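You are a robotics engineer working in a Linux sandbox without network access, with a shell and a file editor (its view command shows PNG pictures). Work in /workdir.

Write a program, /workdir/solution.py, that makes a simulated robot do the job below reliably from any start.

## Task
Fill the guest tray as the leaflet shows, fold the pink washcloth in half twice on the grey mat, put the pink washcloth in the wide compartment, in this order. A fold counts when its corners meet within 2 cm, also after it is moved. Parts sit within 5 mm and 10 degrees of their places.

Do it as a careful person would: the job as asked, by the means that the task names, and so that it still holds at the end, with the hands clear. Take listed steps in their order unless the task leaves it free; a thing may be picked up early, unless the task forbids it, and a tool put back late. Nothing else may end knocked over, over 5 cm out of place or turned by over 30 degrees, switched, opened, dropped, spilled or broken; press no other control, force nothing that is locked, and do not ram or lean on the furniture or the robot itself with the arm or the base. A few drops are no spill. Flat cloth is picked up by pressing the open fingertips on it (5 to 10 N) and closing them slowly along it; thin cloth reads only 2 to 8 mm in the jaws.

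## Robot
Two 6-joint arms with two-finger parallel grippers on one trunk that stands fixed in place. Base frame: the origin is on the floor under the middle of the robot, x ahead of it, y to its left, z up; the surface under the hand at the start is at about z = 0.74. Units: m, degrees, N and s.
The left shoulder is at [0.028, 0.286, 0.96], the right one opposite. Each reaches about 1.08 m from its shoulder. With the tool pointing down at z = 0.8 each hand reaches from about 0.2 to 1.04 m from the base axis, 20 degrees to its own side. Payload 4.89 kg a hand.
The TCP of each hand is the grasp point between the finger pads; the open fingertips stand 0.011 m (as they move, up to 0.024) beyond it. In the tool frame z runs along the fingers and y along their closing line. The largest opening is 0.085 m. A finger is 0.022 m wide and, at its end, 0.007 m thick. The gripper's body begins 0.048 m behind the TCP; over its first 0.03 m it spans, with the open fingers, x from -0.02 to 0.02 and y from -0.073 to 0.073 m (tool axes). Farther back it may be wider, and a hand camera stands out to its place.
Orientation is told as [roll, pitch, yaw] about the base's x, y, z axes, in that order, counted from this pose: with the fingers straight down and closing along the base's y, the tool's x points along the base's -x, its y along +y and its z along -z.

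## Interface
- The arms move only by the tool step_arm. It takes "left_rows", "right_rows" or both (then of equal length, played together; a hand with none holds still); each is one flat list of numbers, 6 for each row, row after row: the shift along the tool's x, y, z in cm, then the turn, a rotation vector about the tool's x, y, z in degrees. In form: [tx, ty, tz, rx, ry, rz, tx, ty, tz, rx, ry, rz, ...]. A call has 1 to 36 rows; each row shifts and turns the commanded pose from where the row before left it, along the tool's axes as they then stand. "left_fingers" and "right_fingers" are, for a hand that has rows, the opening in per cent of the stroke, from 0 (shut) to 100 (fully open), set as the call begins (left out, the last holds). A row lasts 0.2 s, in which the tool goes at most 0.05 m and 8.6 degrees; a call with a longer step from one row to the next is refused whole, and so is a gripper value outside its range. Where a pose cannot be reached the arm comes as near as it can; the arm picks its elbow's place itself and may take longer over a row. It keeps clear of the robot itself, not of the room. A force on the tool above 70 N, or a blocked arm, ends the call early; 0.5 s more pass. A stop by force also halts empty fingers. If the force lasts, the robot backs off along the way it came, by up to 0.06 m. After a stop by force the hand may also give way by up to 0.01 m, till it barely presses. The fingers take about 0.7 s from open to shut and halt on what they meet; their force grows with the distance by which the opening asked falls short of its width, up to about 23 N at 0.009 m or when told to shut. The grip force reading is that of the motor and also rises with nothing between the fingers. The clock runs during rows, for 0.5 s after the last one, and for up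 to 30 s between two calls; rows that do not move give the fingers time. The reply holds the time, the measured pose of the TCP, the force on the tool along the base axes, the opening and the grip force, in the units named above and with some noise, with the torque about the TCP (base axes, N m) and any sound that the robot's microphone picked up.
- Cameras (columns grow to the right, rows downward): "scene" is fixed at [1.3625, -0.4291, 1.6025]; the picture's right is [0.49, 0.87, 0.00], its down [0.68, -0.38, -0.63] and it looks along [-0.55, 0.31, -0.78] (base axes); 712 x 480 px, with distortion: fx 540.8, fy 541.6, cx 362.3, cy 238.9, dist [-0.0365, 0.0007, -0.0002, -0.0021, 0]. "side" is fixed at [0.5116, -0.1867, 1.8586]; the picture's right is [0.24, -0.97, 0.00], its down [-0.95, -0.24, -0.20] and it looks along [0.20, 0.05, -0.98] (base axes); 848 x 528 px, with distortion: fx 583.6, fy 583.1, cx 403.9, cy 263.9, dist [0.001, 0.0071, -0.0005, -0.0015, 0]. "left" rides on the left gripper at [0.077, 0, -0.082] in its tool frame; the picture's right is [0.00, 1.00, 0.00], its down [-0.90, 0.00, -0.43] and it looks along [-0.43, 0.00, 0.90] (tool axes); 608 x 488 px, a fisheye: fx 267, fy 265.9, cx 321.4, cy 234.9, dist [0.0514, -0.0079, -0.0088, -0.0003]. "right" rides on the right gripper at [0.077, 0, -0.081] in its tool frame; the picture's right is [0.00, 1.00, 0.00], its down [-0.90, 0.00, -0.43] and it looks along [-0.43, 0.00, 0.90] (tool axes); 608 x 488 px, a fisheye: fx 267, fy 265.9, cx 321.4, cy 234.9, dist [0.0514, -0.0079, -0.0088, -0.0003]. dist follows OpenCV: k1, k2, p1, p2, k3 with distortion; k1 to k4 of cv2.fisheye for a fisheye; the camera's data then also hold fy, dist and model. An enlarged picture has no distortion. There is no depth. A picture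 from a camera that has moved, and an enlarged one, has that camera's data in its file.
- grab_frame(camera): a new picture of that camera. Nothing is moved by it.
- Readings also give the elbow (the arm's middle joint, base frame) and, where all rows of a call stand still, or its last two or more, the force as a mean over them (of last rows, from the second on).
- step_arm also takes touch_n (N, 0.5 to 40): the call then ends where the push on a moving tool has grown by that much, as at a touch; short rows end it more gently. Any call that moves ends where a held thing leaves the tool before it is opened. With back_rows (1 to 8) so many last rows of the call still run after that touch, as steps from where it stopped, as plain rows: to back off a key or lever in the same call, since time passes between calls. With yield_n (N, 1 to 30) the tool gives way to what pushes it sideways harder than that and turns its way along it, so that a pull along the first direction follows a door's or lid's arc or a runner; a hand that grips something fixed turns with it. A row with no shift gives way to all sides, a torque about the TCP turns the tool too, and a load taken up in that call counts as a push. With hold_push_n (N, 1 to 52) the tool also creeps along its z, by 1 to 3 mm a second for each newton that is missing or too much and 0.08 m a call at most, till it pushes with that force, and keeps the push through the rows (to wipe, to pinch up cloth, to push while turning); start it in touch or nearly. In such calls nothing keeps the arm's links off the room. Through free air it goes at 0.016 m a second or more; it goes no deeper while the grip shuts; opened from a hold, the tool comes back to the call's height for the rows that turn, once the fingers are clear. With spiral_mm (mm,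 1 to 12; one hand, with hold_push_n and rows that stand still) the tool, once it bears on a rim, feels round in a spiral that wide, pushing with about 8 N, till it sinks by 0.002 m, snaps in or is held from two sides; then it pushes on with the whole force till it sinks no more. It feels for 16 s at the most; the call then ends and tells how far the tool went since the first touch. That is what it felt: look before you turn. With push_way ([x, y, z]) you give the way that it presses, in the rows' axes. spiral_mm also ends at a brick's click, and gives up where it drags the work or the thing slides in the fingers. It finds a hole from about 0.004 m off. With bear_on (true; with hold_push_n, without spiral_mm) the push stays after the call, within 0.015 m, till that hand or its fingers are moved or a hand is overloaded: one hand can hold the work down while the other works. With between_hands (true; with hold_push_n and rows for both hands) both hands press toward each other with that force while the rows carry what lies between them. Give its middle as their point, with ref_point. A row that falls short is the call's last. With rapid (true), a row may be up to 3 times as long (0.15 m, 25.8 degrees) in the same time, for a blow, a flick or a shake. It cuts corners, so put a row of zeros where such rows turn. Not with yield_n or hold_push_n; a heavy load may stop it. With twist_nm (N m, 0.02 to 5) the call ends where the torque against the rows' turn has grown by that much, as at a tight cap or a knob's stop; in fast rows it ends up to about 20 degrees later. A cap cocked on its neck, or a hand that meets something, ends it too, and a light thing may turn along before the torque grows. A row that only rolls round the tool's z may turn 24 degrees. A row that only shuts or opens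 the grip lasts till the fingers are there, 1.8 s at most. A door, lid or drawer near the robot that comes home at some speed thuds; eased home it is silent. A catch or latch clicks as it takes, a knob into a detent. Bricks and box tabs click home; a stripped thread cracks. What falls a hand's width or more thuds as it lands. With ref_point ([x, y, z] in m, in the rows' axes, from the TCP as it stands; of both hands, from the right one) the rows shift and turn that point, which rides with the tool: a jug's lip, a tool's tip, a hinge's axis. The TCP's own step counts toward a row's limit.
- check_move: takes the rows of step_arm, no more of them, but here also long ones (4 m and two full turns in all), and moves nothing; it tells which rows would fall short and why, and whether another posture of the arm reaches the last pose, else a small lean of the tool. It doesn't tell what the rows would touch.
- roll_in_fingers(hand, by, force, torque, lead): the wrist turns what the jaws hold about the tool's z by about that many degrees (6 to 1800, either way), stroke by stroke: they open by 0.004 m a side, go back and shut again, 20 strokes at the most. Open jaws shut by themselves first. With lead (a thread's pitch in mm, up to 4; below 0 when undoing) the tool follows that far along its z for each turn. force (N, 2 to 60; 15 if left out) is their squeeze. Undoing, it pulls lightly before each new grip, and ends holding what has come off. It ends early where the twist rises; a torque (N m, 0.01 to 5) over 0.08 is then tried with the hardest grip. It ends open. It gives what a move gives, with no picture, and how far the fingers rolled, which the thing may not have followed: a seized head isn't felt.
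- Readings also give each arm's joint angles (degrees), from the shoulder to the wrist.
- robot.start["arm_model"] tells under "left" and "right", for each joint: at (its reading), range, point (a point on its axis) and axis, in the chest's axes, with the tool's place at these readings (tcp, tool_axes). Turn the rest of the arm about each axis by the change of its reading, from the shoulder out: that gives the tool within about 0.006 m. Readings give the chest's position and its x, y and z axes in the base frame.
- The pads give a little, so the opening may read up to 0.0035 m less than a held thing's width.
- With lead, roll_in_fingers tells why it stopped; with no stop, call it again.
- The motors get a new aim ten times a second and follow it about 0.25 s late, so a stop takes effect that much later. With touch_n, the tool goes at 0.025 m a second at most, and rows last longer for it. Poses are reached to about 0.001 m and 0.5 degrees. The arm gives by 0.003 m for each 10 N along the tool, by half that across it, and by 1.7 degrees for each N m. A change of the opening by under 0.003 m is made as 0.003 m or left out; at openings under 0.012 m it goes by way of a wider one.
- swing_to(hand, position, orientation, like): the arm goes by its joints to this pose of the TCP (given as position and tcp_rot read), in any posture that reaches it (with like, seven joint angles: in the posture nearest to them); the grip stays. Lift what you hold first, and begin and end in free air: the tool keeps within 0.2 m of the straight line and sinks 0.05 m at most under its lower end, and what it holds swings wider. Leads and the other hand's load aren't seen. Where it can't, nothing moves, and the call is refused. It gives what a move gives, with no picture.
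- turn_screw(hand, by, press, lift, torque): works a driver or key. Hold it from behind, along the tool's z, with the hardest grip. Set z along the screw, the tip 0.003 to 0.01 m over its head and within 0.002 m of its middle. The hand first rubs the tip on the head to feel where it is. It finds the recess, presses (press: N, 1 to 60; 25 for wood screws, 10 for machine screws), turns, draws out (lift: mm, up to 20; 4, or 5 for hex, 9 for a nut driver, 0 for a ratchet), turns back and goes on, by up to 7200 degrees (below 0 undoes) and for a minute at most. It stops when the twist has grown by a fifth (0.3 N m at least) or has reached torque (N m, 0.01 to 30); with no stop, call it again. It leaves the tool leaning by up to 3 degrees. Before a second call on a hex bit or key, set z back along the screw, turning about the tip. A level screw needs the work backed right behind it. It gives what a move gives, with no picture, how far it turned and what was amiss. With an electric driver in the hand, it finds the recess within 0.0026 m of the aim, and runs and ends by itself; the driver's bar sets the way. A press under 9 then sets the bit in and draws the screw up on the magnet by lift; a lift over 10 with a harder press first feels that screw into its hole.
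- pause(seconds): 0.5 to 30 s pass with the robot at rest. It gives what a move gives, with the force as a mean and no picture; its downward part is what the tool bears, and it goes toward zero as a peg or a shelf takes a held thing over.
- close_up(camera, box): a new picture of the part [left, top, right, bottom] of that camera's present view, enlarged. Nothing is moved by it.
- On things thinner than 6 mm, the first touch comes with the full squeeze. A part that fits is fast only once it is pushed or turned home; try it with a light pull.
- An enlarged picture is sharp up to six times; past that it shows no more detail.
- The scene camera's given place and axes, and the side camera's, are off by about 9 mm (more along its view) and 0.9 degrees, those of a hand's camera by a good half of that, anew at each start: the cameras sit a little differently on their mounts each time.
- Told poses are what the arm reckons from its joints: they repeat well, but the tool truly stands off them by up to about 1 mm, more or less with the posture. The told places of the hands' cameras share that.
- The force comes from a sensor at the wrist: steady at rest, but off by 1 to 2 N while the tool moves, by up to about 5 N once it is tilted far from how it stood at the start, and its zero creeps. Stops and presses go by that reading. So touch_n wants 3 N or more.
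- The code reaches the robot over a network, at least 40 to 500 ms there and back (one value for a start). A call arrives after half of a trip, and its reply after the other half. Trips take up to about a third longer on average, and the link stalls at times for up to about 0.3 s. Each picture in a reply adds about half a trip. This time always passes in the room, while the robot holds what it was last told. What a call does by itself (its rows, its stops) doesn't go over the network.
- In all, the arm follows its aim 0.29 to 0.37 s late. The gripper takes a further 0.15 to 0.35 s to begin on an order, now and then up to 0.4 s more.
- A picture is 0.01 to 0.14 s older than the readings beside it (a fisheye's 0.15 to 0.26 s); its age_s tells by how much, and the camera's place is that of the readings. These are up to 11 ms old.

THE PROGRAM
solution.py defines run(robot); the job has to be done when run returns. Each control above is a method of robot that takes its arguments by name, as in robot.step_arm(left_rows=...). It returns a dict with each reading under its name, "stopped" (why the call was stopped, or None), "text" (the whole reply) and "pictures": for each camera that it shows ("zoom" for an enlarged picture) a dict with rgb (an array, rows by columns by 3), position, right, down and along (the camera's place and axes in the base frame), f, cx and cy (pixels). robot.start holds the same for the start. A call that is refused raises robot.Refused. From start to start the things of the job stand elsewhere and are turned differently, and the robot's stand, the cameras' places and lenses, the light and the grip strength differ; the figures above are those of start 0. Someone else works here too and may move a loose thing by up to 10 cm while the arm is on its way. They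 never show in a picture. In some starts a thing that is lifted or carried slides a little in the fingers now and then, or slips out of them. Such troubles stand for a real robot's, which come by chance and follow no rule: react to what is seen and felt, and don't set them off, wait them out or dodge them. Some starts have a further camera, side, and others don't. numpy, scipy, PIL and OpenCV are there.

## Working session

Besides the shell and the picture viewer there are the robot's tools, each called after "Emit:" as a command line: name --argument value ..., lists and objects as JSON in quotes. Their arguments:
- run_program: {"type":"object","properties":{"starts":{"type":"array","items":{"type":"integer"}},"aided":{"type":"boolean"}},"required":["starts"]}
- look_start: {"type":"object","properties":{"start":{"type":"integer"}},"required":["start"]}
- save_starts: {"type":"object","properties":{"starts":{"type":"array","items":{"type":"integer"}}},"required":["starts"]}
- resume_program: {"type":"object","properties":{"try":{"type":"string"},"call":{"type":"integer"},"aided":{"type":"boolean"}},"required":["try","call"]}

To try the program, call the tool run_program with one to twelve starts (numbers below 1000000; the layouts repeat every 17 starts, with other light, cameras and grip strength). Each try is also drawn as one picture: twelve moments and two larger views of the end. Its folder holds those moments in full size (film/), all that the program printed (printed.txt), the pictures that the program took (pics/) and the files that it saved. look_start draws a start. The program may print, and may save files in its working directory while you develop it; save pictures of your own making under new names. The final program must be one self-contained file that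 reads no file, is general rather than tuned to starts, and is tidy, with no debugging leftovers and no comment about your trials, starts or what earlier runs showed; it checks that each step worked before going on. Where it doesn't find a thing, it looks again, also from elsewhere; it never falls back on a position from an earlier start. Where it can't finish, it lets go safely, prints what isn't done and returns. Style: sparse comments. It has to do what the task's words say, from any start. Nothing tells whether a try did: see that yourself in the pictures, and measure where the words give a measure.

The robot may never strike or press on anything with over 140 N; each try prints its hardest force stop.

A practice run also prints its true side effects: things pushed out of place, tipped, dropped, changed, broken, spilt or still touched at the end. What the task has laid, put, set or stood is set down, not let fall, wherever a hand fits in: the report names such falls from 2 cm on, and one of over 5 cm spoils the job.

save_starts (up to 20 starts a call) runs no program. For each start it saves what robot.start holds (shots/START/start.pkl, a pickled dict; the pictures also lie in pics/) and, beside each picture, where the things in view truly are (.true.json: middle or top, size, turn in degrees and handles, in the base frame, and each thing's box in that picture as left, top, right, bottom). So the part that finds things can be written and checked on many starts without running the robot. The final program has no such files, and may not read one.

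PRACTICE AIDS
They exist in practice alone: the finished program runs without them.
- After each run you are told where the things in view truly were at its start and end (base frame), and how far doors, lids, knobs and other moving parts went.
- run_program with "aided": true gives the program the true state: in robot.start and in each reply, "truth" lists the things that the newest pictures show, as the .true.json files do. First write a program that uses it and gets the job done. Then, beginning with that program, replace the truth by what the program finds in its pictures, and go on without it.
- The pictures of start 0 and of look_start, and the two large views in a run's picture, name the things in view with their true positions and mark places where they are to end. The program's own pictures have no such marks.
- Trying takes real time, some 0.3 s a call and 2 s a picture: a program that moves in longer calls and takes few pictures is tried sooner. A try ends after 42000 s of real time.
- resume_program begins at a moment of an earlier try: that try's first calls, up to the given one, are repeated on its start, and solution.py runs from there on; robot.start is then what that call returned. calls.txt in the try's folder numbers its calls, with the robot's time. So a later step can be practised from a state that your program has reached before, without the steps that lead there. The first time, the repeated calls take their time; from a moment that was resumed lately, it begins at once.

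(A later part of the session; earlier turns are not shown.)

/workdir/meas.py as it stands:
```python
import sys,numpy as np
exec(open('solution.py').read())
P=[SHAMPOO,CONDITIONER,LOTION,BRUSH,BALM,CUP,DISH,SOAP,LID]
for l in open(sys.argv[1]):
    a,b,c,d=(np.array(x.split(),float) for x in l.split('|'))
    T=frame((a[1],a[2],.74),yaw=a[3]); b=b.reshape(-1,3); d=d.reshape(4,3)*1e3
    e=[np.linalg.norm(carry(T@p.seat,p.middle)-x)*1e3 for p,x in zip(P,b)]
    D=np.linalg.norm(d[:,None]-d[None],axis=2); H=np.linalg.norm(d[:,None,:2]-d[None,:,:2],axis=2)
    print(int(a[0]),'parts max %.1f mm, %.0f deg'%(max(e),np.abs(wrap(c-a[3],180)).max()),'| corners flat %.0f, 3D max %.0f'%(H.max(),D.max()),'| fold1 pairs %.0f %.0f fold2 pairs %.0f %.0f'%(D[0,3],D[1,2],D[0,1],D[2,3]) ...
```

Emit:
run_program --starts '[5100,5101,5102,5103,5104,5105,5106,5110,5112,5114,5115,5116]' --aided false

```text
start 5100: the program ran to its end; ended at 641 s after 278 calls; force stops 0; side effects: none; picture: runs/044_start5100/film.png
truly, at the start (base frame, m): guest tray middle [0.858, -0.238, 0.754], turned -85.0 degrees; travel shampoo bottle middle [0.651, -0.009, 0.781], turned -52.0 degrees; travel conditioner bottle middle [0.677, 0.077, 0.781], turned -32.0 degrees; travel lotion bottle middle [0.656, 0.23, 0.781], turned 52.0 degrees; nail brush middle [0.667, -0.343, 0.754], turned 1.0 degrees; lip balm middle [0.647, 0.177, 0.768], turned 144.0 degrees; rinsing cup middle [0.676, -0.083, 0.778], turned -66.0 degrees; soap dish middle [0.657, -0.162, 0.751], turned -89.0 degrees; guest soap middle [0.679, -0.251, 0.751], turned -96.0 degrees; cup lid middle [0.762, -0.518, 0.753], turned -50.0 degrees; pink washcloth middle [0.881, 0.135, 0.746], its own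 corners [[0.737, 0.261, 0.746], [0.753, 0.001, 0.746], [1.015, 0.013, 0.746], [1.0, 0.273, 0.746]], 100% lying open; grey mat top [0.885, 0.145, 0.743], turned -90.0 degrees; wide compartment top [0.852, -0.162, 0.746], turned -85.0 degrees
truly, at the end (base frame, m): guest tray middle [0.858, -0.238, 0.754], turned -85.0 degrees; travel shampoo bottle middle [0.932, -0.285, 0.787], turned -107.0 degrees; travel conditioner bottle middle [0.937, -0.332, 0.787], turned -118.0 degrees; travel lotion bottle middle [0.94, -0.38, 0.787], turned -3.0 degrees; nail brush middle [0.883, -0.316, 0.76], turned -86.0 degrees; lip balm middle [0.889, -0.387, 0.774], turned 103.0 degrees; rinsing cup middle [0.812, -0.305, 0.784], turned -76.0 degrees; soap dish middle [0.817, -0.379, 0.757], turned -85.0 degrees; guest soap middle [0.817, -0.38, 0.769], turned -85.0 degrees; cup lid middle [0.812, -0.305, 0.828], turned -31.0 degrees; pink washcloth middle [0.844, -0.164, 0.758], its own corners [[0.781, -0.228, 0.758], [0.781, -0.23, 0.752], [0.792, -0.229, 0.749], [0.791, -0.227, 0.768]], 27% lying open; grey mat top [0.885, 0.145, 0.743], turned -90.0 degrees; wide compartment top [0.852, -0.162, 0.746], turned -85.0 degrees; leaflet middle [1.159, -0.202, 0.873], turned -89.0 degrees

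start 5101: the program ran to its end; ended at 638 s after 255 calls; force stops 0; side effects: none; picture: runs/044_start5101/film.png
truly, at the start (base frame, m): guest tray middle [0.908, -0.192, 0.754], turned -92.0 degrees; travel shampoo bottle middle [0.661, 0.272, 0.781], turned -86.0 degrees; travel conditioner bottle middle [0.644, 0.076, 0.781], turned 113.0 degrees; travel lotion bottle middle [0.686, 0.171, 0.781], turned -52.0 degrees; nail brush middle [0.707, -0.242, 0.754], turned -16.0 degrees; lip balm middle [0.663, 0.226, 0.768], turned -136.0 degrees; rinsing cup middle [0.658, -0.021, 0.778], turned 76.0 degrees; soap dish middle [0.722, -0.116, 0.751], turned -113.0 degrees; guest soap middle [0.727, -0.327, 0.751], turned 83.0 degrees; cup lid middle [0.776, -0.47, 0.753], turned -48.0 degrees; pink washcloth middle [0.891, 0.183, 0.746], its own corners [[0.756, 0.316, 0.746], [0.756, 0.057, 0.746], [1.019, 0.054, 0.746], [1.018, 0.314, 0.746]], 100% lying open; grey mat top [0.885, 0.195, 0.743], turned -90.0 degrees; wide compartment top [0.911, -0.116, 0.746], turned -92.0 degrees
truly, at the end (base frame, m): guest tray middle [0.908, -0.192, 0.754], turned -92.0 degrees; travel shampoo bottle middle [0.976, -0.247, 0.787], turned -133.0 degrees; travel conditioner bottle middle [0.974, -0.294, 0.787], turned 35.0 degrees; travel lotion bottle middle [0.974, -0.343, 0.787], turned -83.0 degrees; nail brush middle [0.925, -0.271, 0.76], turned -92.0 degrees; lip balm middle [0.921, -0.343, 0.774], turned 162.0 degrees; rinsing cup middle [0.854, -0.252, 0.784], turned 59.0 degrees; soap dish middle [0.852, -0.328, 0.757], turned -92.0 degrees; guest soap middle [0.852, -0.327, 0.769], turned 88.0 degrees; cup lid middle [0.854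, -0.252, 0.828], turned -35.0 degrees; pink washcloth middle [0.898, -0.115, 0.759], its own corners [[0.826, -0.168, 0.756], [0.827, -0.17, 0.75], [0.839, -0.174, 0.749], [0.835, -0.169, 0.768]], 27% lying open; grey mat top [0.885, 0.195, 0.743], turned -90.0 degrees; wide compartment top [0.911, -0.116, 0.746], turned -92.0 degrees; leaflet middle [1.146, -0.136, 0.873], turned -90.0 degrees

start 5102: the program ran to its end; ended at 633 s after 249 calls; force stops 0; side effects: none; picture: runs/044_start5102/film.png
truly, at the start (base frame, m): guest tray middle [0.912, -0.295, 0.754], turned -91.0 degrees; travel shampoo bottle middle [0.699, 0.065, 0.781], turned 146.0 degrees; travel conditioner bottle middle [0.733, -0.054, 0.781], turned -156.0 degrees; travel lotion bottle middle [0.725, 0.156, 0.781], turned -86.0 degrees; nail brush middle [0.744, -0.363, 0.754], turned 8.0 degrees; lip balm middle [0.713, 0.219, 0.768], turned 100.0 degrees; rinsing cup middle [0.743, -0.118, 0.778], turned -89.0 degrees; soap dish middle [0.708, -0.212, 0.751], turned -17.0 degrees; guest soap middle [0.733, -0.295, 0.751], turned -93.0 degrees; cup lid middle [0.743, -0.487, 0.753], turned 163.0 degrees; pink washcloth middle [0.943, 0.105, 0.746], its own corners [[0.803, 0.234, 0.746], [0.811, -0.025, 0.746], [1.074, -0.02, 0.746], [1.065, 0.24, 0.746]], 100% lying open; grey mat top [0.935, 0.095, 0.743], turned -90.0 degrees; wide compartment top [0.913, -0.219, 0.746], turned -91.0 degrees
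truly, at the end (base frame, m): guest tray middle [0.912, -0.295, 0.754], turned -91.0 degrees; travel shampoo bottle middle [0.981, -0.348, 0.787], turned 100.0 degrees; travel conditioner bottle middle [0.979, -0.397, 0.787], turned 143.0 degrees; travel lotion bottle middle [0.979, -0.445, 0.787], turned -132.0 degrees; nail brush middle [0.928, -0.374, 0.76], turned 89.0 degrees; lip balm middle [0.926, -0.446, 0.774], turned 39.0 degrees; rinsing cup middle [0.859, -0.356, 0.784], turned -135.0 degrees; soap dish middle [0.857, -0.431, 0.757], turned -91.0 degrees; guest soap middle [0.856, -0.431, 0.769], turned -91.0 degrees; cup lid middle [0.859, -0.356, 0.828], turned 177.0 degrees; pink washcloth middle [0.895, -0.219, 0.758], its own corners [[0.822, -0.272, 0.76], [0.819, -0.273, 0.754], [0.827, -0.269, 0.749], [0.836, -0.273, 0.769]], 27% lying open; grey mat top [0.935, 0.095, 0.743], turned -90.0 degrees; wide compartment top [0.913, -0.219, 0.746], turned -91.0 degrees; leaflet middle [1.219, -0.253, 0.873], turned -94.0 degrees

start 5103: the program ran to its end; ended at 649 s after 272 calls; force stops 0; side effects: none; picture: runs/044_start5103/film.png
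truly, at the start (base frame, m): guest tray middle [0.887, -0.214, 0.754], turned -85.0 degrees; travel shampoo bottle middle [0.684, 0.388, 0.781], turned -66.0 degrees; travel conditioner bottle middle [0.645, 0.064, 0.781], turned 146.0 degrees; travel lotion bottle middle [0.67, 0.205, 0.781], turned 159.0 degrees; nail brush middle [0.677, -0.27, 0.754], turned -8.0 degrees; lip balm middle [0.736, -0.003, 0.768], turned -51.0 degrees; rinsing cup middle [0.655, -0.021, 0.778], turned 2.0 degrees; soap dish middle [0.704, -0.108, 0.751], turned 167.0 degrees; guest soap middle [0.671, -0.199, 0.751], turned -67.0 degrees; cup lid middle [0.682, -0.395, 0.753], turned 88.0 degrees; pink washcloth middle [0.887, 0.194, 0.746], its own corners [[0.746, 0.323, 0.746], [0.756, 0.063, 0.746], [1.019, 0.069, 0.746], [1.009, 0.329, 0.746]], 100% lying open; grey mat top [0.885, 0.195, 0.743], turned -90.0 degrees; wide compartment top [0.88, -0.139, 0.746], turned -85.0 degrees
truly, at the end (base frame, m): guest tray middle [0.887, -0.214, 0.754], turned -85.0 degrees; travel shampoo bottle middle [0.961, -0.262, 0.787], turned -166.0 degrees; travel conditioner bottle middle [0.966, -0.309, 0.787], turned 77.0 degrees; travel lotion bottle middle [0.969, -0.358, 0.787], turned 121.0 degrees; nail brush middle [0.911, -0.292, 0.76], turned -85.0 degrees; lip balm middle [0.918, -0.363, 0.774], turned -76.0 degrees; rinsing cup middle [0.841, -0.281, 0.784], turned -20.0 degrees; soap dish middle [0.847, -0.356, 0.757], turned -85.0 degrees; guest soap middle [0.846, -0.356, 0.769], turned -85.0 degrees; cup lid middle [0.841, -0.281, 0.828], turned 108.0 degrees; pink washcloth middle [0.869, -0.138, 0.759], its own corners [[0.805, -0.203, 0.758], [0.806, -0.201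, 0.752], [0.816, -0.2, 0.749], [0.817, -0.204, 0.769]], 27% lying open; grey mat top [0.885, 0.195, 0.743], turned -90.0 degrees; wide compartment top [0.88, -0.139, 0.746], turned -85.0 degrees; leaflet middle [1.17, -0.11, 0.873], turned -90.0 degrees

start 5104: the program ran to its end; ended at 795 s after 299 calls; force stops 0; side effects: none; picture: runs/044_start5104/film.png
truly, at the start (base frame, m): guest tray middle [0.892, -0.193, 0.754], turned -84.0 degrees; travel shampoo bottle middle [0.683, 0.064, 0.781], turned 1.0 degrees; travel conditioner bottle middle [0.68, 0.149, 0.781], turned 140.0 degrees; travel lotion bottle middle [0.668, 0.269, 0.781], turned -164.0 degrees; nail brush middle [0.699, -0.29, 0.754], turned -118.0 degrees; lip balm middle [0.637, 0.079, 0.768], turned -68.0 degrees; rinsing cup middle [0.659, -0.028, 0.778], turned -34.0 degrees; soap dish middle [0.672, -0.115, 0.751], turned -90.0 degrees; guest soap middle [0.668, -0.187, 0.751], turned 108.0 degrees; cup lid middle [0.723, -0.455, 0.753], turned 52.0 degrees; pink washcloth middle [0.887, 0.194, 0.746], its own corners [[0.746, 0.323, 0.746], [0.756, 0.063, 0.746], [1.019, 0.069, 0.746], [1.009, 0.329, 0.746]], 100% lying open; grey mat top [0.885, 0.195, 0.743], turned -90.0 degrees; wide compartment top [0.885, -0.117, 0.746], turned -84.0 degrees
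truly, at the end (base frame, m): guest tray middle [0.892, -0.193, 0.754], turned -84.0 degrees; travel shampoo bottle middle [0.967, -0.239, 0.787], turned -53.0 degrees; travel conditioner bottle middle [0.972, -0.287, 0.787], turned 56.0 degrees; travel lotion bottle middle [0.977, -0.334, 0.787], turned 157.0 degrees; nail brush middle [0.918, -0.269, 0.76], turned -85.0 degrees; lip balm middle [0.926, -0.341, 0.774], turned -92.0 degrees; rinsing cup middle [0.847, -0.261, 0.784], turned -58.0 degrees; soap dish middle [0.855, -0.335, 0.757], turned 96.0 degrees; guest soap middle [0.855, -0.335, 0.769], turned 96.0 degrees; cup lid middle [0.848, -0.26, 0.828], turned 73.0 degrees; pink washcloth middle [0.871, -0.116, 0.759], its own corners [[0.809, -0.177, 0.759], [0.807, -0.18, 0.752], [0.819, -0.184, 0.749], [0.821, -0.18, 0.77]], 28% lying open; grey mat top [0.885, 0.195, 0.743], turned -90.0 degrees; wide compartment top [0.885, -0.117, 0.746], turned -84.0 degrees; leaflet middle [1.163, -0.118, 0.873], turned -85.0 degrees
Looking again: stopped in row 5 (right hand): the held thing left the tool; the commanded pose is now the measured one

start 5105: the program ran to its end; ended at 576 s after 253 calls; force stops 0; side effects: none; picture: runs/044_start5105/film.png
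truly, at the start (base frame, m): guest tray middle [0.899, -0.142, 0.754], turned -95.0 degrees; travel shampoo bottle middle [0.62, 0.081, 0.781], turned 170.0 degrees; travel conditioner bottle middle [0.685, 0.252, 0.781], turned -160.0 degrees; travel lotion bottle middle [0.665, 0.334, 0.781], turned -143.0 degrees; nail brush middle [0.709, -0.239, 0.754], turned 166.0 degrees; lip balm middle [0.691, 0.161, 0.768], turned -87.0 degrees; rinsing cup middle [0.72, 0.041, 0.778], turned 69.0 degrees; soap dish middle [0.675, -0.063, 0.751], turned -66.0 degrees; guest soap middle [0.698, -0.149, 0.751], turned -107.0 degrees; cup lid middle [0.646, -0.421, 0.753], turned -72.0 degrees; pink washcloth middle [0.896, 0.231, 0.746], its own corners [[0.754, 0.359, 0.746], [0.766, 0.099, 0.746], [1.028, 0.107, 0.746], [1.017, 0.367, 0.746]], 100% lying open; grey mat top [0.885, 0.245, 0.743], turned -90.0 degrees; wide compartment top [0.905, -0.067, 0.746], turned -95.0 degrees
truly, at the end (base frame, m): guest tray middle [0.899, -0.142, 0.754], turned -95.0 degrees; travel shampoo bottle middle [0.964, -0.2, 0.787], turned -150.0 degrees; travel conditioner bottle middle [0.96, -0.249, 0.787], turned 121.0 degrees; travel lotion bottle middle [0.958, -0.297, 0.787], turned 169.0 degrees; nail brush middle [0.91, -0.223, 0.76], turned 85.0 degrees; lip balm middle [0.905, -0.293, 0.774], turned -121.0 degrees; rinsing cup middle [0.841, -0.201, 0.784], turned 55.0 degrees; soap dish middle [0.837, -0.276, 0.757], turned -95.0 degrees; guest soap middle [0.835, -0.275, 0.769], turned -95.0 degrees; cup lid middle [0.842, -0.201, 0.828], turned -47.0 degrees; pink washcloth middle [0.893, -0.062, 0.758], its own corners [[0.824, -0.116, 0.76], [0.821, -0.118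, 0.755], [0.828, -0.116, 0.749], [0.837, -0.122, 0.768]], 27% lying open; grey mat top [0.885, 0.245, 0.743], turned -90.0 degrees; wide compartment top [0.905, -0.067, 0.746], turned -95.0 degrees; leaflet middle [1.148, -0.13, 0.873], turned -89.0 degrees

start 5106: the program ran to its end; ended at 562 s after 249 calls; force stops 0; side effects: none; picture: runs/044_start5106/film.png
truly, at the start (base frame, m): guest tray middle [0.903, -0.168, 0.754], turned -89.0 degrees; travel shampoo bottle middle [0.635, 0.109, 0.781], turned 11.0 degrees; travel conditioner bottle middle [0.649, 0.305, 0.781], turned 51.0 degrees; travel lotion bottle middle [0.628, 0.188, 0.781], turned 84.0 degrees; nail brush middle [0.734, -0.388, 0.754], turned 104.0 degrees; lip balm middle [0.699, 0.299, 0.768], turned 80.0 degrees; rinsing cup middle [0.616, -0.003, 0.778], turned -45.0 degrees; soap dish middle [0.73, -0.058, 0.751], turned -68.0 degrees; guest soap middle [0.651, -0.206, 0.751], turned -17.0 degrees; cup lid middle [0.742, -0.25, 0.753], turned 84.0 degrees; pink washcloth middle [0.887, 0.194, 0.746], its own corners [[0.746, 0.323, 0.746], [0.756, 0.063, 0.746], [1.019, 0.069, 0.746], [1.009, 0.329, 0.746]], 100% lying open; grey mat top [0.885, 0.195, 0.743], turned -90.0 degrees; wide compartment top [0.902, -0.092, 0.746], turned -89.0 degrees
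truly, at the end (base frame, m): guest tray middle [0.903, -0.168, 0.754], turned -89.0 degrees; travel shampoo bottle middle [0.974, -0.22, 0.787], turned -35.0 degrees; travel conditioner bottle middle [0.974, -0.268, 0.787], turned -38.0 degrees; travel lotion bottle middle [0.976, -0.316, 0.787], turned 55.0 degrees; nail brush middle [0.923, -0.248, 0.76], turned 91.0 degrees; lip balm middle [0.924, -0.319, 0.774], turned 50.0 degrees; rinsing cup middle [0.853, -0.232, 0.784], turned -60.0 degrees; soap dish middle [0.854, -0.307, 0.757], turned -89.0 degrees; guest soap middle [0.853, -0.306, 0.769], turned -89.0 degrees; cup lid middle [0.853, -0.231, 0.828], turned 84.0 degrees; pink washcloth middle [0.893, -0.092, 0.758], its own corners [[0.822, -0.146, 0.759], [0.825, -0.153, 0.754], [0.833, -0.152, 0.749], [0.835, -0.148, 0.769]], 28% lying open; grey mat top [0.885, 0.195, 0.743], turned -90.0 degrees; wide compartment top [0.902, -0.092, 0.746], turned -89.0 degrees; leaflet middle [1.146, -0.162, 0.873], turned -93.0 degrees

start 5110: the program ran to its end; ended at 776 s after 342 calls; force stops 0; side effects: none; picture: runs/044_start5110/film.png
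truly, at the start (base frame, m): guest tray middle [0.843, -0.342, 0.754], turned 88.0 degrees; travel shampoo bottle middle [0.65, 0.13, 0.781], turned 52.0 degrees; travel conditioner bottle middle [0.863, -0.012, 0.781], turned -127.0 degrees; travel lotion bottle middle [0.81, -0.08, 0.781], turned 118.0 degrees; nail brush middle [0.689, -0.009, 0.754], turned 6.0 degrees; lip balm middle [0.678, 0.304, 0.768], turned -77.0 degrees; rinsing cup middle [0.939, -0.09, 0.778], turned 139.0 degrees; soap dish middle [0.675, -0.087, 0.751], turned 15.0 degrees; guest soap middle [0.678, -0.205, 0.751], turned -70.0 degrees; cup lid middle [0.673, -0.333, 0.753], turned -33.0 degrees; pink washcloth middle [0.894, 0.201, 0.746], its own corners [[0.749, 0.325, 0.746], [0.767, 0.066, 0.746], [1.029, 0.081, 0.746], [1.011, 0.34, 0.746]], 100% lying open; grey mat top [0.885, 0.195, 0.743], turned -90.0 degrees; wide compartment top [0.841, -0.418, 0.746], turned 88.0 degrees
truly, at the end (base frame, m): guest tray middle [0.843, -0.342, 0.754], turned 88.0 degrees; travel shampoo bottle middle [0.775, -0.287, 0.787], turned 97.0 degrees; travel conditioner bottle middle [0.777, -0.239, 0.787], turned -161.0 degrees; travel lotion bottle middle [0.778, -0.19, 0.787], turned 117.0 degrees; nail brush middle [0.827, -0.264, 0.76], turned -92.0 degrees; lip balm middle [0.83, -0.19, 0.774], turned -109.0 degrees; rinsing cup middle [0.897, -0.282, 0.784], turned 122.0 degrees; soap dish middle [0.899, -0.206, 0.757], turned 88.0 degrees; guest soap middle [0.899, -0.206, 0.769], turned -92.0 degrees; cup lid middle [0.897, -0.281, 0.828], turned -35.0 degrees; pink washcloth middle [0.832, -0.422, 0.759], its own corners [[0.756, -0.473, 0.757], [0.76, -0.477, 0.753],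 [0.77, -0.479, 0.749], [0.766, -0.473, 0.768]], 27% lying open; grey mat top [0.885, 0.195, 0.743], turned -90.0 degrees; wide compartment top [0.841, -0.418, 0.746], turned 88.0 degrees; leaflet middle [1.11, -0.213, 0.873], turned -90.0 degrees
Looking again: stopped in row 8 (right hand): the held thing left the tool; the commanded pose is now the measured one
Looking again: stopped in row 10 (right hand): the held thing left the tool; the commanded pose is now the measured one
Looking again: stopped in row 5 (right hand): the held thing left the tool; the commanded pose is now the measured one
Looking again: stopped in row 9 (right hand): the held thing left the tool; the commanded pose is now the measured one

start 5112: the program ran to its end; ended at 527 s after 250 calls; force stops 0; side effects: none; picture: runs/044_start5112/film.png
truly, at the start (base frame, m): guest tray middle [0.904, -0.24, 0.754], turned 87.0 degrees; travel shampoo bottle middle [0.729, 0.015, 0.781], turned 75.0 degrees; travel conditioner bottle middle [0.713, 0.155, 0.781], turned -139.0 degrees; travel lotion bottle middle [0.691, 0.259, 0.781], turned 101.0 degrees; nail brush middle [0.739, -0.349, 0.754], turned -94.0 degrees; lip balm middle [0.747, 0.061, 0.768], turned 113.0 degrees; rinsing cup middle [0.713, -0.072, 0.778], turned -101.0 degrees; soap dish middle [0.712, -0.166, 0.751], turned -95.0 degrees; guest soap middle [0.709, -0.245, 0.751], turned -101.0 degrees; cup lid middle [0.821, -0.528, 0.753], turned -152.0 degrees; pink washcloth middle [0.937, 0.144, 0.746], its own corners [[0.796, 0.273, 0.746], [0.806, 0.013, 0.746], [1.069, 0.019, 0.746], [1.059, 0.279, 0.746]], 100% lying open; grey mat top [0.935, 0.145, 0.743], turned -90.0 degrees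; wide compartment top [0.9, -0.315, 0.746], turned 87.0 degrees
truly, at the end (base frame, m): guest tray middle [0.904, -0.24, 0.754], turned 87.0 degrees; travel shampoo bottle middle [0.837, -0.182, 0.787], turned 102.0 degrees; travel conditioner bottle middle [0.839, -0.134, 0.787], turned -112.0 degrees; travel lotion bottle middle [0.842, -0.087, 0.787], turned 68.0 degrees; nail brush middle [0.891, -0.16, 0.76], turned -93.0 degrees; lip balm middle [0.894, -0.087, 0.774], turned 95.0 degrees; rinsing cup middle [0.96, -0.18, 0.784], turned -105.0 degrees; soap dish middle [0.964, -0.104, 0.757], turned -93.0 degrees; guest soap middle [0.962, -0.104, 0.769], turned -93.0 degrees; cup lid middle [0.959, -0.179, 0.828], turned -126.0 degrees; pink washcloth middle [0.887, -0.313, 0.759], its own corners [[0.815, -0.368, 0.759], [0.816, -0.367, 0.753], [0.829, -0.369, 0.749], [0.822, -0.366, 0.767]], 27% lying open; grey mat top [0.935, 0.145, 0.743], turned -90.0 degrees; wide compartment top [0.9, -0.316, 0.746], turned 87.0 degrees; leaflet middle [1.185, -0.246, 0.873], turned -84.0 degrees

start 5114: the program ran to its end; ended at 606 s after 272 calls; force stops 0; side effects: none; picture: runs/044_start5114/film.png
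truly, at the start (base frame, m): guest tray middle [0.883, -0.198, 0.754], turned -85.0 degrees; travel shampoo bottle middle [0.625, 0.207, 0.781], turned -14.0 degrees; travel conditioner bottle middle [0.815, 0.039, 0.781], turned 41.0 degrees; travel lotion bottle middle [0.638, 0.427, 0.781], turned 180.0 degrees; nail brush middle [0.682, -0.226, 0.754], turned -130.0 degrees; lip balm middle [0.69, 0.267, 0.768], turned 26.0 degrees; rinsing cup middle [0.7, 0.03, 0.778], turned -173.0 degrees; soap dish middle [0.665, -0.045, 0.751], turned -87.0 degrees; guest soap middle [0.695, -0.136, 0.751], turned 71.0 degrees; cup lid middle [0.701, -0.394, 0.753], turned 31.0 degrees; pink washcloth middle [0.899, 0.26, 0.746], its own corners [[0.757, 0.387, 0.746], [0.769, 0.128, 0.746], [1.032, 0.137, 0.746], [1.019, 0.396, 0.746]], 100% lying open; grey mat top [0.885, 0.245, 0.743], turned -90.0 degrees; wide compartment top [0.877, -0.123, 0.746], turned -85.0 degrees
truly, at the end (base frame, m): guest tray middle [0.883, -0.198, 0.754], turned -85.0 degrees; travel shampoo bottle middle [0.957, -0.244, 0.787], turned -51.0 degrees; travel conditioner bottle middle [0.961, -0.292, 0.787], turned -31.0 degrees; travel lotion bottle middle [0.966, -0.34, 0.787], turned 119.0 degrees; nail brush middle [0.908, -0.275, 0.76], turned -85.0 degrees; lip balm middle [0.915, -0.348, 0.774], turned -14.0 degrees; rinsing cup middle [0.837, -0.265, 0.784], turned 161.0 degrees; soap dish middle [0.843, -0.34, 0.757], turned -85.0 degrees; guest soap middle [0.843, -0.34, 0.769], turned 95.0 degrees; cup lid middle [0.838, -0.265, 0.828], turned 51.0 degrees; pink washcloth middle [0.861, -0.123, 0.758], its own corners [[0.808, -0.192, 0.761], [0.804, -0.195, 0.755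], [0.811, -0.196, 0.749], [0.819, -0.189, 0.77]], 28% lying open; grey mat top [0.885, 0.245, 0.743], turned -90.0 degrees; wide compartment top [0.877, -0.123, 0.746], turned -85.0 degrees; leaflet middle [1.163, -0.099, 0.873], turned -95.0 degrees

start 5115: the program ran to its end; ended at 675 s after 294 calls; force stops 0; side effects: none; picture: runs/044_start5115/film.png
truly, at the start (base frame, m): guest tray middle [0.92, -0.279, 0.754], turned 72.0 degrees; travel shampoo bottle middle [0.729, 0.423, 0.781], turned 114.0 degrees; travel conditioner bottle middle [0.676, 0.025, 0.781], turned -174.0 degrees; travel lotion bottle middle [0.695, 0.109, 0.781], turned -60.0 degrees; nail brush middle [0.673, -0.188, 0.754], turned 99.0 degrees; lip balm middle [0.743, 0.283, 0.768], turned -9.0 degrees; rinsing cup middle [0.668, -0.06, 0.778], turned 173.0 degrees; soap dish middle [0.869, 0.019, 0.751], turned -14.0 degrees; guest soap middle [0.742, 0.01, 0.751], turned 92.0 degrees; cup lid middle [0.708, -0.374, 0.753], turned 121.0 degrees; pink washcloth middle [0.947, 0.233, 0.746], its own corners [[0.804, 0.359, 0.746], [0.819, 0.1, 0.746], [1.081, 0.111, 0.746], [1.066, 0.371, 0.746]], 100% lying open; grey mat top [0.935, 0.245, 0.743], turned -90.0 degrees; wide compartment top [0.897, -0.352, 0.746], turned 72.0 degrees
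truly, at the end (base frame, m): guest tray middle [0.92, -0.279, 0.754], turned 72.0 degrees; travel shampoo bottle middle [0.87, -0.207, 0.787], turned 98.0 degrees; travel conditioner bottle middle [0.885, -0.161, 0.787], turned -162.0 degrees; travel lotion bottle middle [0.9, -0.116, 0.787], turned -77.0 degrees; nail brush middle [0.928, -0.198, 0.76], turned 73.0 degrees; lip balm middle [0.949, -0.129, 0.774], turned -27.0 degrees; rinsing cup middle [0.989, -0.235, 0.784], turned 156.0 degrees; soap dish middle [1.012, -0.164, 0.757], turned -108.0 degrees; guest soap middle [1.01, -0.164, 0.769], turned -107.0 degrees; cup lid middle [0.989, -0.235, 0.828], turned 133.0 degrees; pink washcloth middle [0.886, -0.345, 0.759], its own corners [[0.807, -0.393, 0.759], [0.811, -0.392, 0.753], [0.819, -0.395, 0.749], [0.819, -0.397, 0.768]], 27% lying open; grey mat top [0.935, 0.245, 0.743], turned -90.0 degrees; wide compartment top [0.897, -0.351, 0.746], turned 72.0 degrees; leaflet middle [1.196, -0.145, 0.873], turned -91.0 degrees
Looking again: the nail brush is not between the fingers
Looking again: stopped in row 7 (right hand): the held thing left the tool; the commanded pose is now the measured one

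start 5116: the program ran to its end; ended at 556 s after 249 calls; force stops 0; side effects: none; picture: runs/044_start5116/film.png
truly, at the start (base frame, m): guest tray middle [0.897, -0.133, 0.754], turned -91.0 degrees; travel shampoo bottle middle [0.631, 0.213, 0.781], turned -97.0 degrees; travel conditioner bottle middle [0.687, 0.212, 0.781], turned -25.0 degrees; travel lotion bottle middle [0.675, 0.309, 0.781], turned -89.0 degrees; nail brush middle [0.677, -0.397, 0.754], turned 62.0 degrees; lip balm middle [0.646, 0.058, 0.768], turned -3.0 degrees; rinsing cup middle [0.705, 0.027, 0.778], turned -10.0 degrees; soap dish middle [0.655, -0.074, 0.751], turned 172.0 degrees; guest soap middle [0.729, -0.164, 0.751], turned -103.0 degrees; cup lid middle [0.665, -0.263, 0.753], turned -76.0 degrees; pink washcloth middle [0.894, 0.236, 0.746], its own corners [[0.754, 0.365, 0.746], [0.762, 0.106, 0.746], [1.025, 0.111, 0.746], [1.016, 0.371, 0.746]], 100% lying open; grey mat top [0.885, 0.245, 0.743], turned -90.0 degrees; wide compartment top [0.898, -0.057, 0.746], turned -91.0 degrees
truly, at the end (base frame, m): guest tray middle [0.897, -0.133, 0.754], turned -91.0 degrees; travel shampoo bottle middle [0.966, -0.187, 0.787], turned -143.0 degrees; travel conditioner bottle middle [0.965, -0.235, 0.787], turned -101.0 degrees; travel lotion bottle middle [0.964, -0.283, 0.787], turned -136.0 degrees; nail brush middle [0.913, -0.212, 0.76], turned 89.0 degrees; lip balm middle [0.912, -0.283, 0.774], turned -18.0 degrees; rinsing cup middle [0.844, -0.195, 0.784], turned -26.0 degrees; soap dish middle [0.842, -0.269, 0.757], turned 89.0 degrees; guest soap middle [0.841, -0.27, 0.769], turned -91.0 degrees; cup lid middle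 [0.843, -0.195, 0.828], turned -77.0 degrees; pink washcloth middle [0.887, -0.052, 0.759], its own corners [[0.821, -0.117, 0.759], [0.825, -0.114, 0.753], [0.834, -0.116, 0.749], [0.833, -0.116, 0.768]], 27% lying open; grey mat top [0.885, 0.245, 0.743], turned -90.0 degrees; wide compartment top [0.898, -0.057, 0.746], turned -91.0 degrees; leaflet middle [1.18, -0.003, 0.873], turned -89.0 degrees
```

```bash
cd /workdir && cmp solution.py final_044.py && cmp solution.py runs/044_start5110/solution.py && echo same
cat > m044.txt <<'E'
5100 .858 -.238 -85 | .932 -.285 .787 .937 -.332 .787 .94 -.38 .787 .883 -.316 .76 .889 -.387 .774 .812 -.305 .784 .817 -.379 .757 .817 -.38 .769 .812 -.305 .828 | -86 -85 -85 | .781 -.228 .758 .781 -.23 .752 .792 -.229 .749 .791 -.227 .768
5101 .908 -.192 -92 | .976 -.247 .787 .974 -.294 .787 .974 -.343 .787 .925 -.271 .76 .921 -.343 .774 .854 -.252 .784 .852 -.328 .757 .852 -.327 .769 .854 -.252 .828 | -92 -92 88 | .826 -.168 .756 .827 -.17 .75 .839 -.174 .749 .835 -.169 .768
5102 .912 -.295 -91 | .981 -.348 .787 .979 -.397 .787 .979 -.445 .787 .928 -.374 .76 .926 -.446 .774 .859 -.356 .784 .857 -.431 .757 .856 -.431 .769 .859 -.356 .828 | 89 -91 -91 | .822 -.272 .76 .819 -.273 .754 .827 -.269 .749 .836 -.273 .769
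5103 .887 -.214 -85 | .961 -.262 .787 .966 -.309 .787 .969 -.358 .787 .911 -.292 .76 .918 -.363 .774 .841 -.281 .784 .847 -.356 .757 .846 -.356 .769 .841 -.281 .828 | -85 -85 -85 | .805 -.203 .758 .806 -.201 .752 .816 -.2 .749 .817 -.204 .769
5104 .892 -.193 -84 | .967 -.239 .787 .972 -.287 .787 .977 -.334 .787 .918 -.269 .76 .926 -.341 .774 .847 -.261 .784 .855 -.335 .757 .855 -.335 .769 .848 -.26 .828 | -85 96 96 | .809 -.177 .759 .807 -.18 .752 .819 -.184 .749 .821 -.18 .77
5105 .899 -.142 -95 | .964 -.2 .787 .96 -.249 .787 .958 -.297 .787 .91 -.223 .76 .905 -.293 .774 .841 -.201 .784 .837 -.276 .757 .835 -.275 .769 .842 -.201 .828 | 85 -95 -95 | .824 -.116 .76 .821 -.118 .755 .828 -.116 .749 .837 -.122 .768
5106 .903 -.168 -89 | .974 -.22 .787 .974 -.268 .787 .976 -.316 .787 .923 -.248 .76 .924 -.319 .774 .853 -.232 .784 .854 -.307 .757 .853 -.306 .769 .853 -.231 .828 | 91 -89 -89 | .822 -.146 .759 .825 -.153 .754 .833 -.152 .749 .835 -.148 .769
5110 .843 -.342 88 | .775 -.287 .787 .777 -.239 .787 .778 -.19 .787 .827 -.264 .76 .83 -.19 .774 .897 -.282 .784 .899 -.206 .757 .899 -.206 .769 .897 -.281 .828 | -92 88 -92 | .756 -.473 .757 .76 -.477 .753 .77 -.479 .749 .766 -.473 .768
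5112 .904 -.24 87 | .837 -.182 .787 .839 -.134 .787 .842 -.087 .787 .891 -.16 .76 .894 -.087 .774 .96 -.18 .784 .964 -.104 .757 .962 -.104 .769 .959 -.179 .828 | -93 -93 -93 | .815 -.368 .759 .816 -.367 .753 .829 -.369 .749 .822 -.366 .767
5114 .883 -.198 -85 | .957 -.244 .787 .961 -.292 .787 .966 -.34 .787 .908 -.275 .76 .915 -.348 .774 .837 -.265 .784 .843 -.34 .757 .843 -.34 .769 .838 -.265 .828 | -85 -85 95 | .808 -.192 .761 .804 -.195 .755 .811 -.196 .749 .819 -.189 .77
5115 .92 -.279 72 | .87 -.207 .787 .885 -.161 .787 .9 -.116 .787 .928 -.198 .76 .949 -.129 .774 .989 -.235 .784 1.012 -.164 .757 1.01 -.164 .769 .989 -.235 .828 | 73 -108 -107 | .807 -.393 .759 .811 -.392 .753 .819 -.395 .749 .819 -.397 .768
5116 .897 -.133 -91 | .966 -.187 .787 .965 -.235 .787 .964 -.283 .787 .913 -.212 .76 .912 -.283 .774 .844 -.195 .784 .842 -.269 .757 .841 -.27 .769 .843 -.195 .828 | 89 89 -91 | .821 -.117 .759 .825 -.114 .753 .834 -.116 .749 .833 -.116 .768
E
python3 meas.py m044.txt; grep -nE "import |open\(|truth|note|PRM|start[0-9]|trial|earlier" solution.py; cat runs/044_start51*/printed.txt | cut -c1-90
python3 - <<'E'
import cv2,numpy as np,glob
ims=[cv2.resize(cv2.imread(sorted(glob.glob(d+'/pics/*_zoom.png'))[-1]),(400,320)) for d in sorted(glob.glob('runs/044_start*'))]
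ends=[cv2.resize(cv2.imread(sorted(glob.glob(d+'/film/11_*.png'))[0]),(400,250)) for d in sorted(glob.glob('runs/044_start*'))]
cv2.imwrite('v/s.png',np.vstack([np.hstack(ends[i:i+4]) for i in (0,4,8)]))
E
```

```text
same
5100 parts max 1.6 mm, 1 deg | corners flat 11, 3D max 19 | fold1 pairs 14 11 fold2 pairs 6 19 | from centroid 12
5101 parts max 1.9 mm, 0 deg | corners flat 14, 3D max 20 | fold1 pairs 15 13 fold2 pairs 6 20 | from centroid 13
5102 parts max 1.9 mm, 0 deg | corners flat 17, 3D max 23 | fold1 pairs 17 10 fold2 pairs 7 22 | from centroid 15
5103 parts max 1.8 mm, 0 deg | corners flat 12, 3D max 20 | fold1 pairs 16 10 fold2 pairs 6 20 | from centroid 14
5104 parts max 1.6 mm, 1 deg | corners flat 14, 3D max 23 | fold1 pairs 17 13 fold2 pairs 8 21 | from centroid 14
5105 parts max 2.3 mm, 0 deg | corners flat 16, 3D max 22 | fold1 pairs 16 9 fold2 pairs 6 22 | from centroid 14
5106 parts max 1.5 mm, 0 deg | corners flat 13, 3D max 20 | fold1 pairs 17 9 fold2 pairs 9 20 | from centroid 13
5110 parts max 1.8 mm, 0 deg | corners flat 15, 3D max 20 | fold1 pairs 15 11 fold2 pairs 7 20 | from centroid 12
5112 parts max 1.5 mm, 0 deg | corners flat 14, 3D max 20 | fold1 pairs 11 14 fold2 pairs 6 20 | from centroid 12
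5114 parts max 1.5 mm, 0 deg | corners flat 16, 3D max 24 | fold1 pairs 15 9 fold2 pairs 8 24 | from centroid 15
5115 parts max 2.1 mm, 1 deg | corners flat 13, 3D max 19 | fold1 pairs 16 9 fold2 pairs 7 19 | from centroid 12
5116 parts max 1.6 mm, 0 deg | corners flat 13, 3D max 19 | fold1 pairs 15 10 fold2 pairs 8 19 | from centroid 12
2:from collections import namedtuple
3:from contextlib import suppress
4:from functools import lru_cache
5:from itertools import product
7:import cv2
8:import numpy as np
9:from scipy.spatial import ConvexHull
10:from scipy.spatial.transform import Rotation
595:    def trial(start, step, reaches):
604:    fits = [trial(guess, step, (0.003, 0.002, 0.001, 0.0006)) for step in steps]
605:    fits += [trial(guess, step, (0.001, 0.0006)) for step in near]
608:        fits += [trial(found.pose, step, (0.0015, 0.001, 0.0006)) for found in fits[:count] for step in near]
1003:        """Search an area for the parts and note where they are; gives those that were seen."""
1063:        """The tray's pose as the view shows it, or None; if it has been moved, that is noted."""
Looking again: stopped in row 5 (right hand): the held thing left the tool; the commanded 
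Looking again: stopped in row 8 (right hand): the held thing left the tool; the commanded 
Looking again: stopped in row 10 (right hand): the held thing left the tool; the commanded
Looking again: stopped in row 5 (right hand): the held thing left the tool; the commanded 
Looking again: stopped in row 9 (right hand): the held thing left the tool; the commanded 
Looking again: the nail brush is not between the fingers
Looking again: stopped in row 7 (right hand): the held thing left the tool; the commanded 
```

View /workdir/v/s.png

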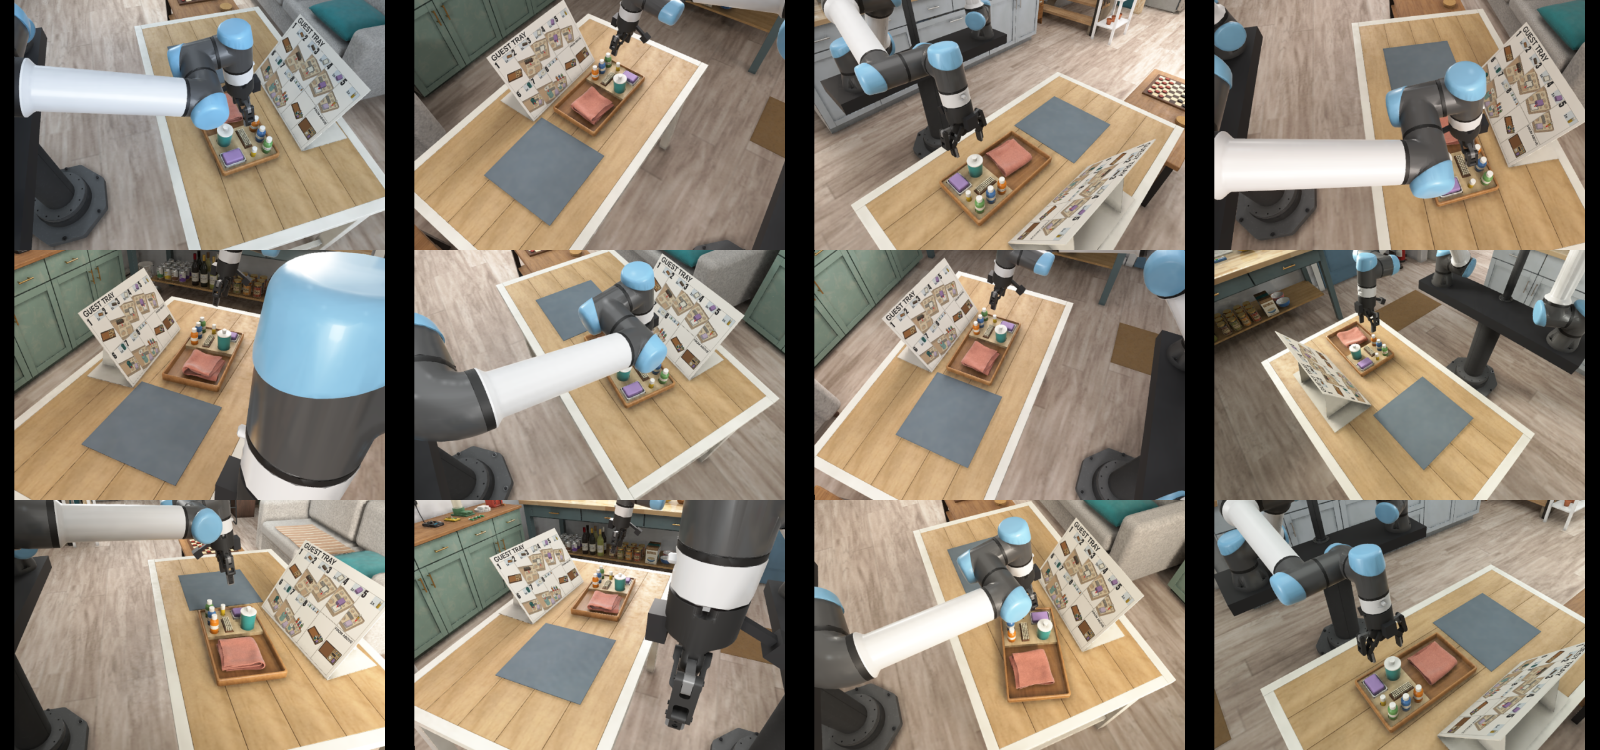

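View /workdir/runs/044_start5110/film.png

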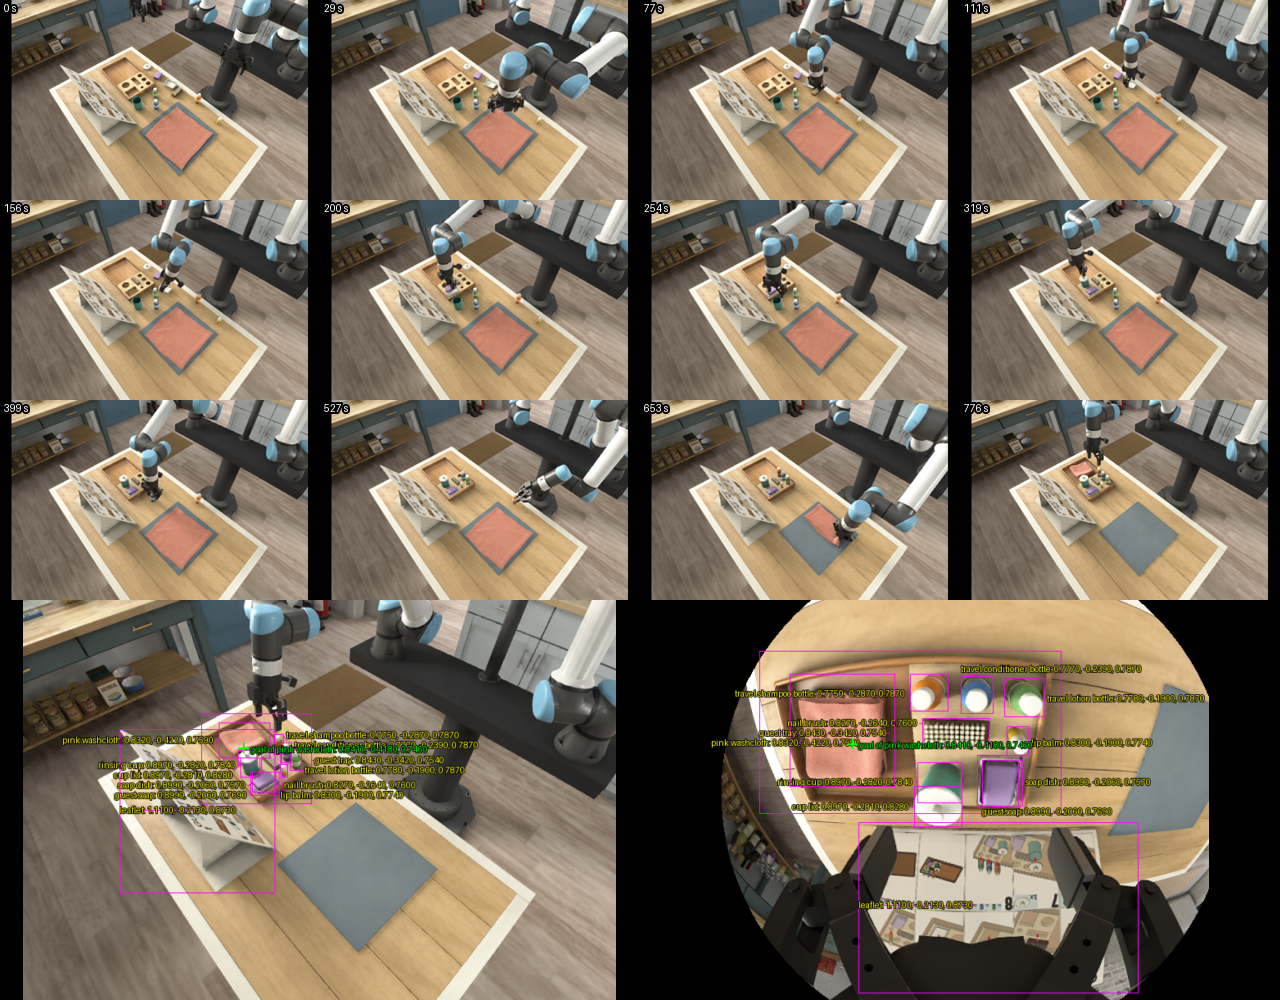

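```bash
cd /workdir && cmp solution.py final_044.py && echo identical && python3 -m py_compile solution.py && echo compiles && wc -l solution.py && grep -nE "open\(|pickle|truth|imwrite|np\.save|np\.load" solution.py | head
```

```text
identical
compiles
1733 solution.py
```

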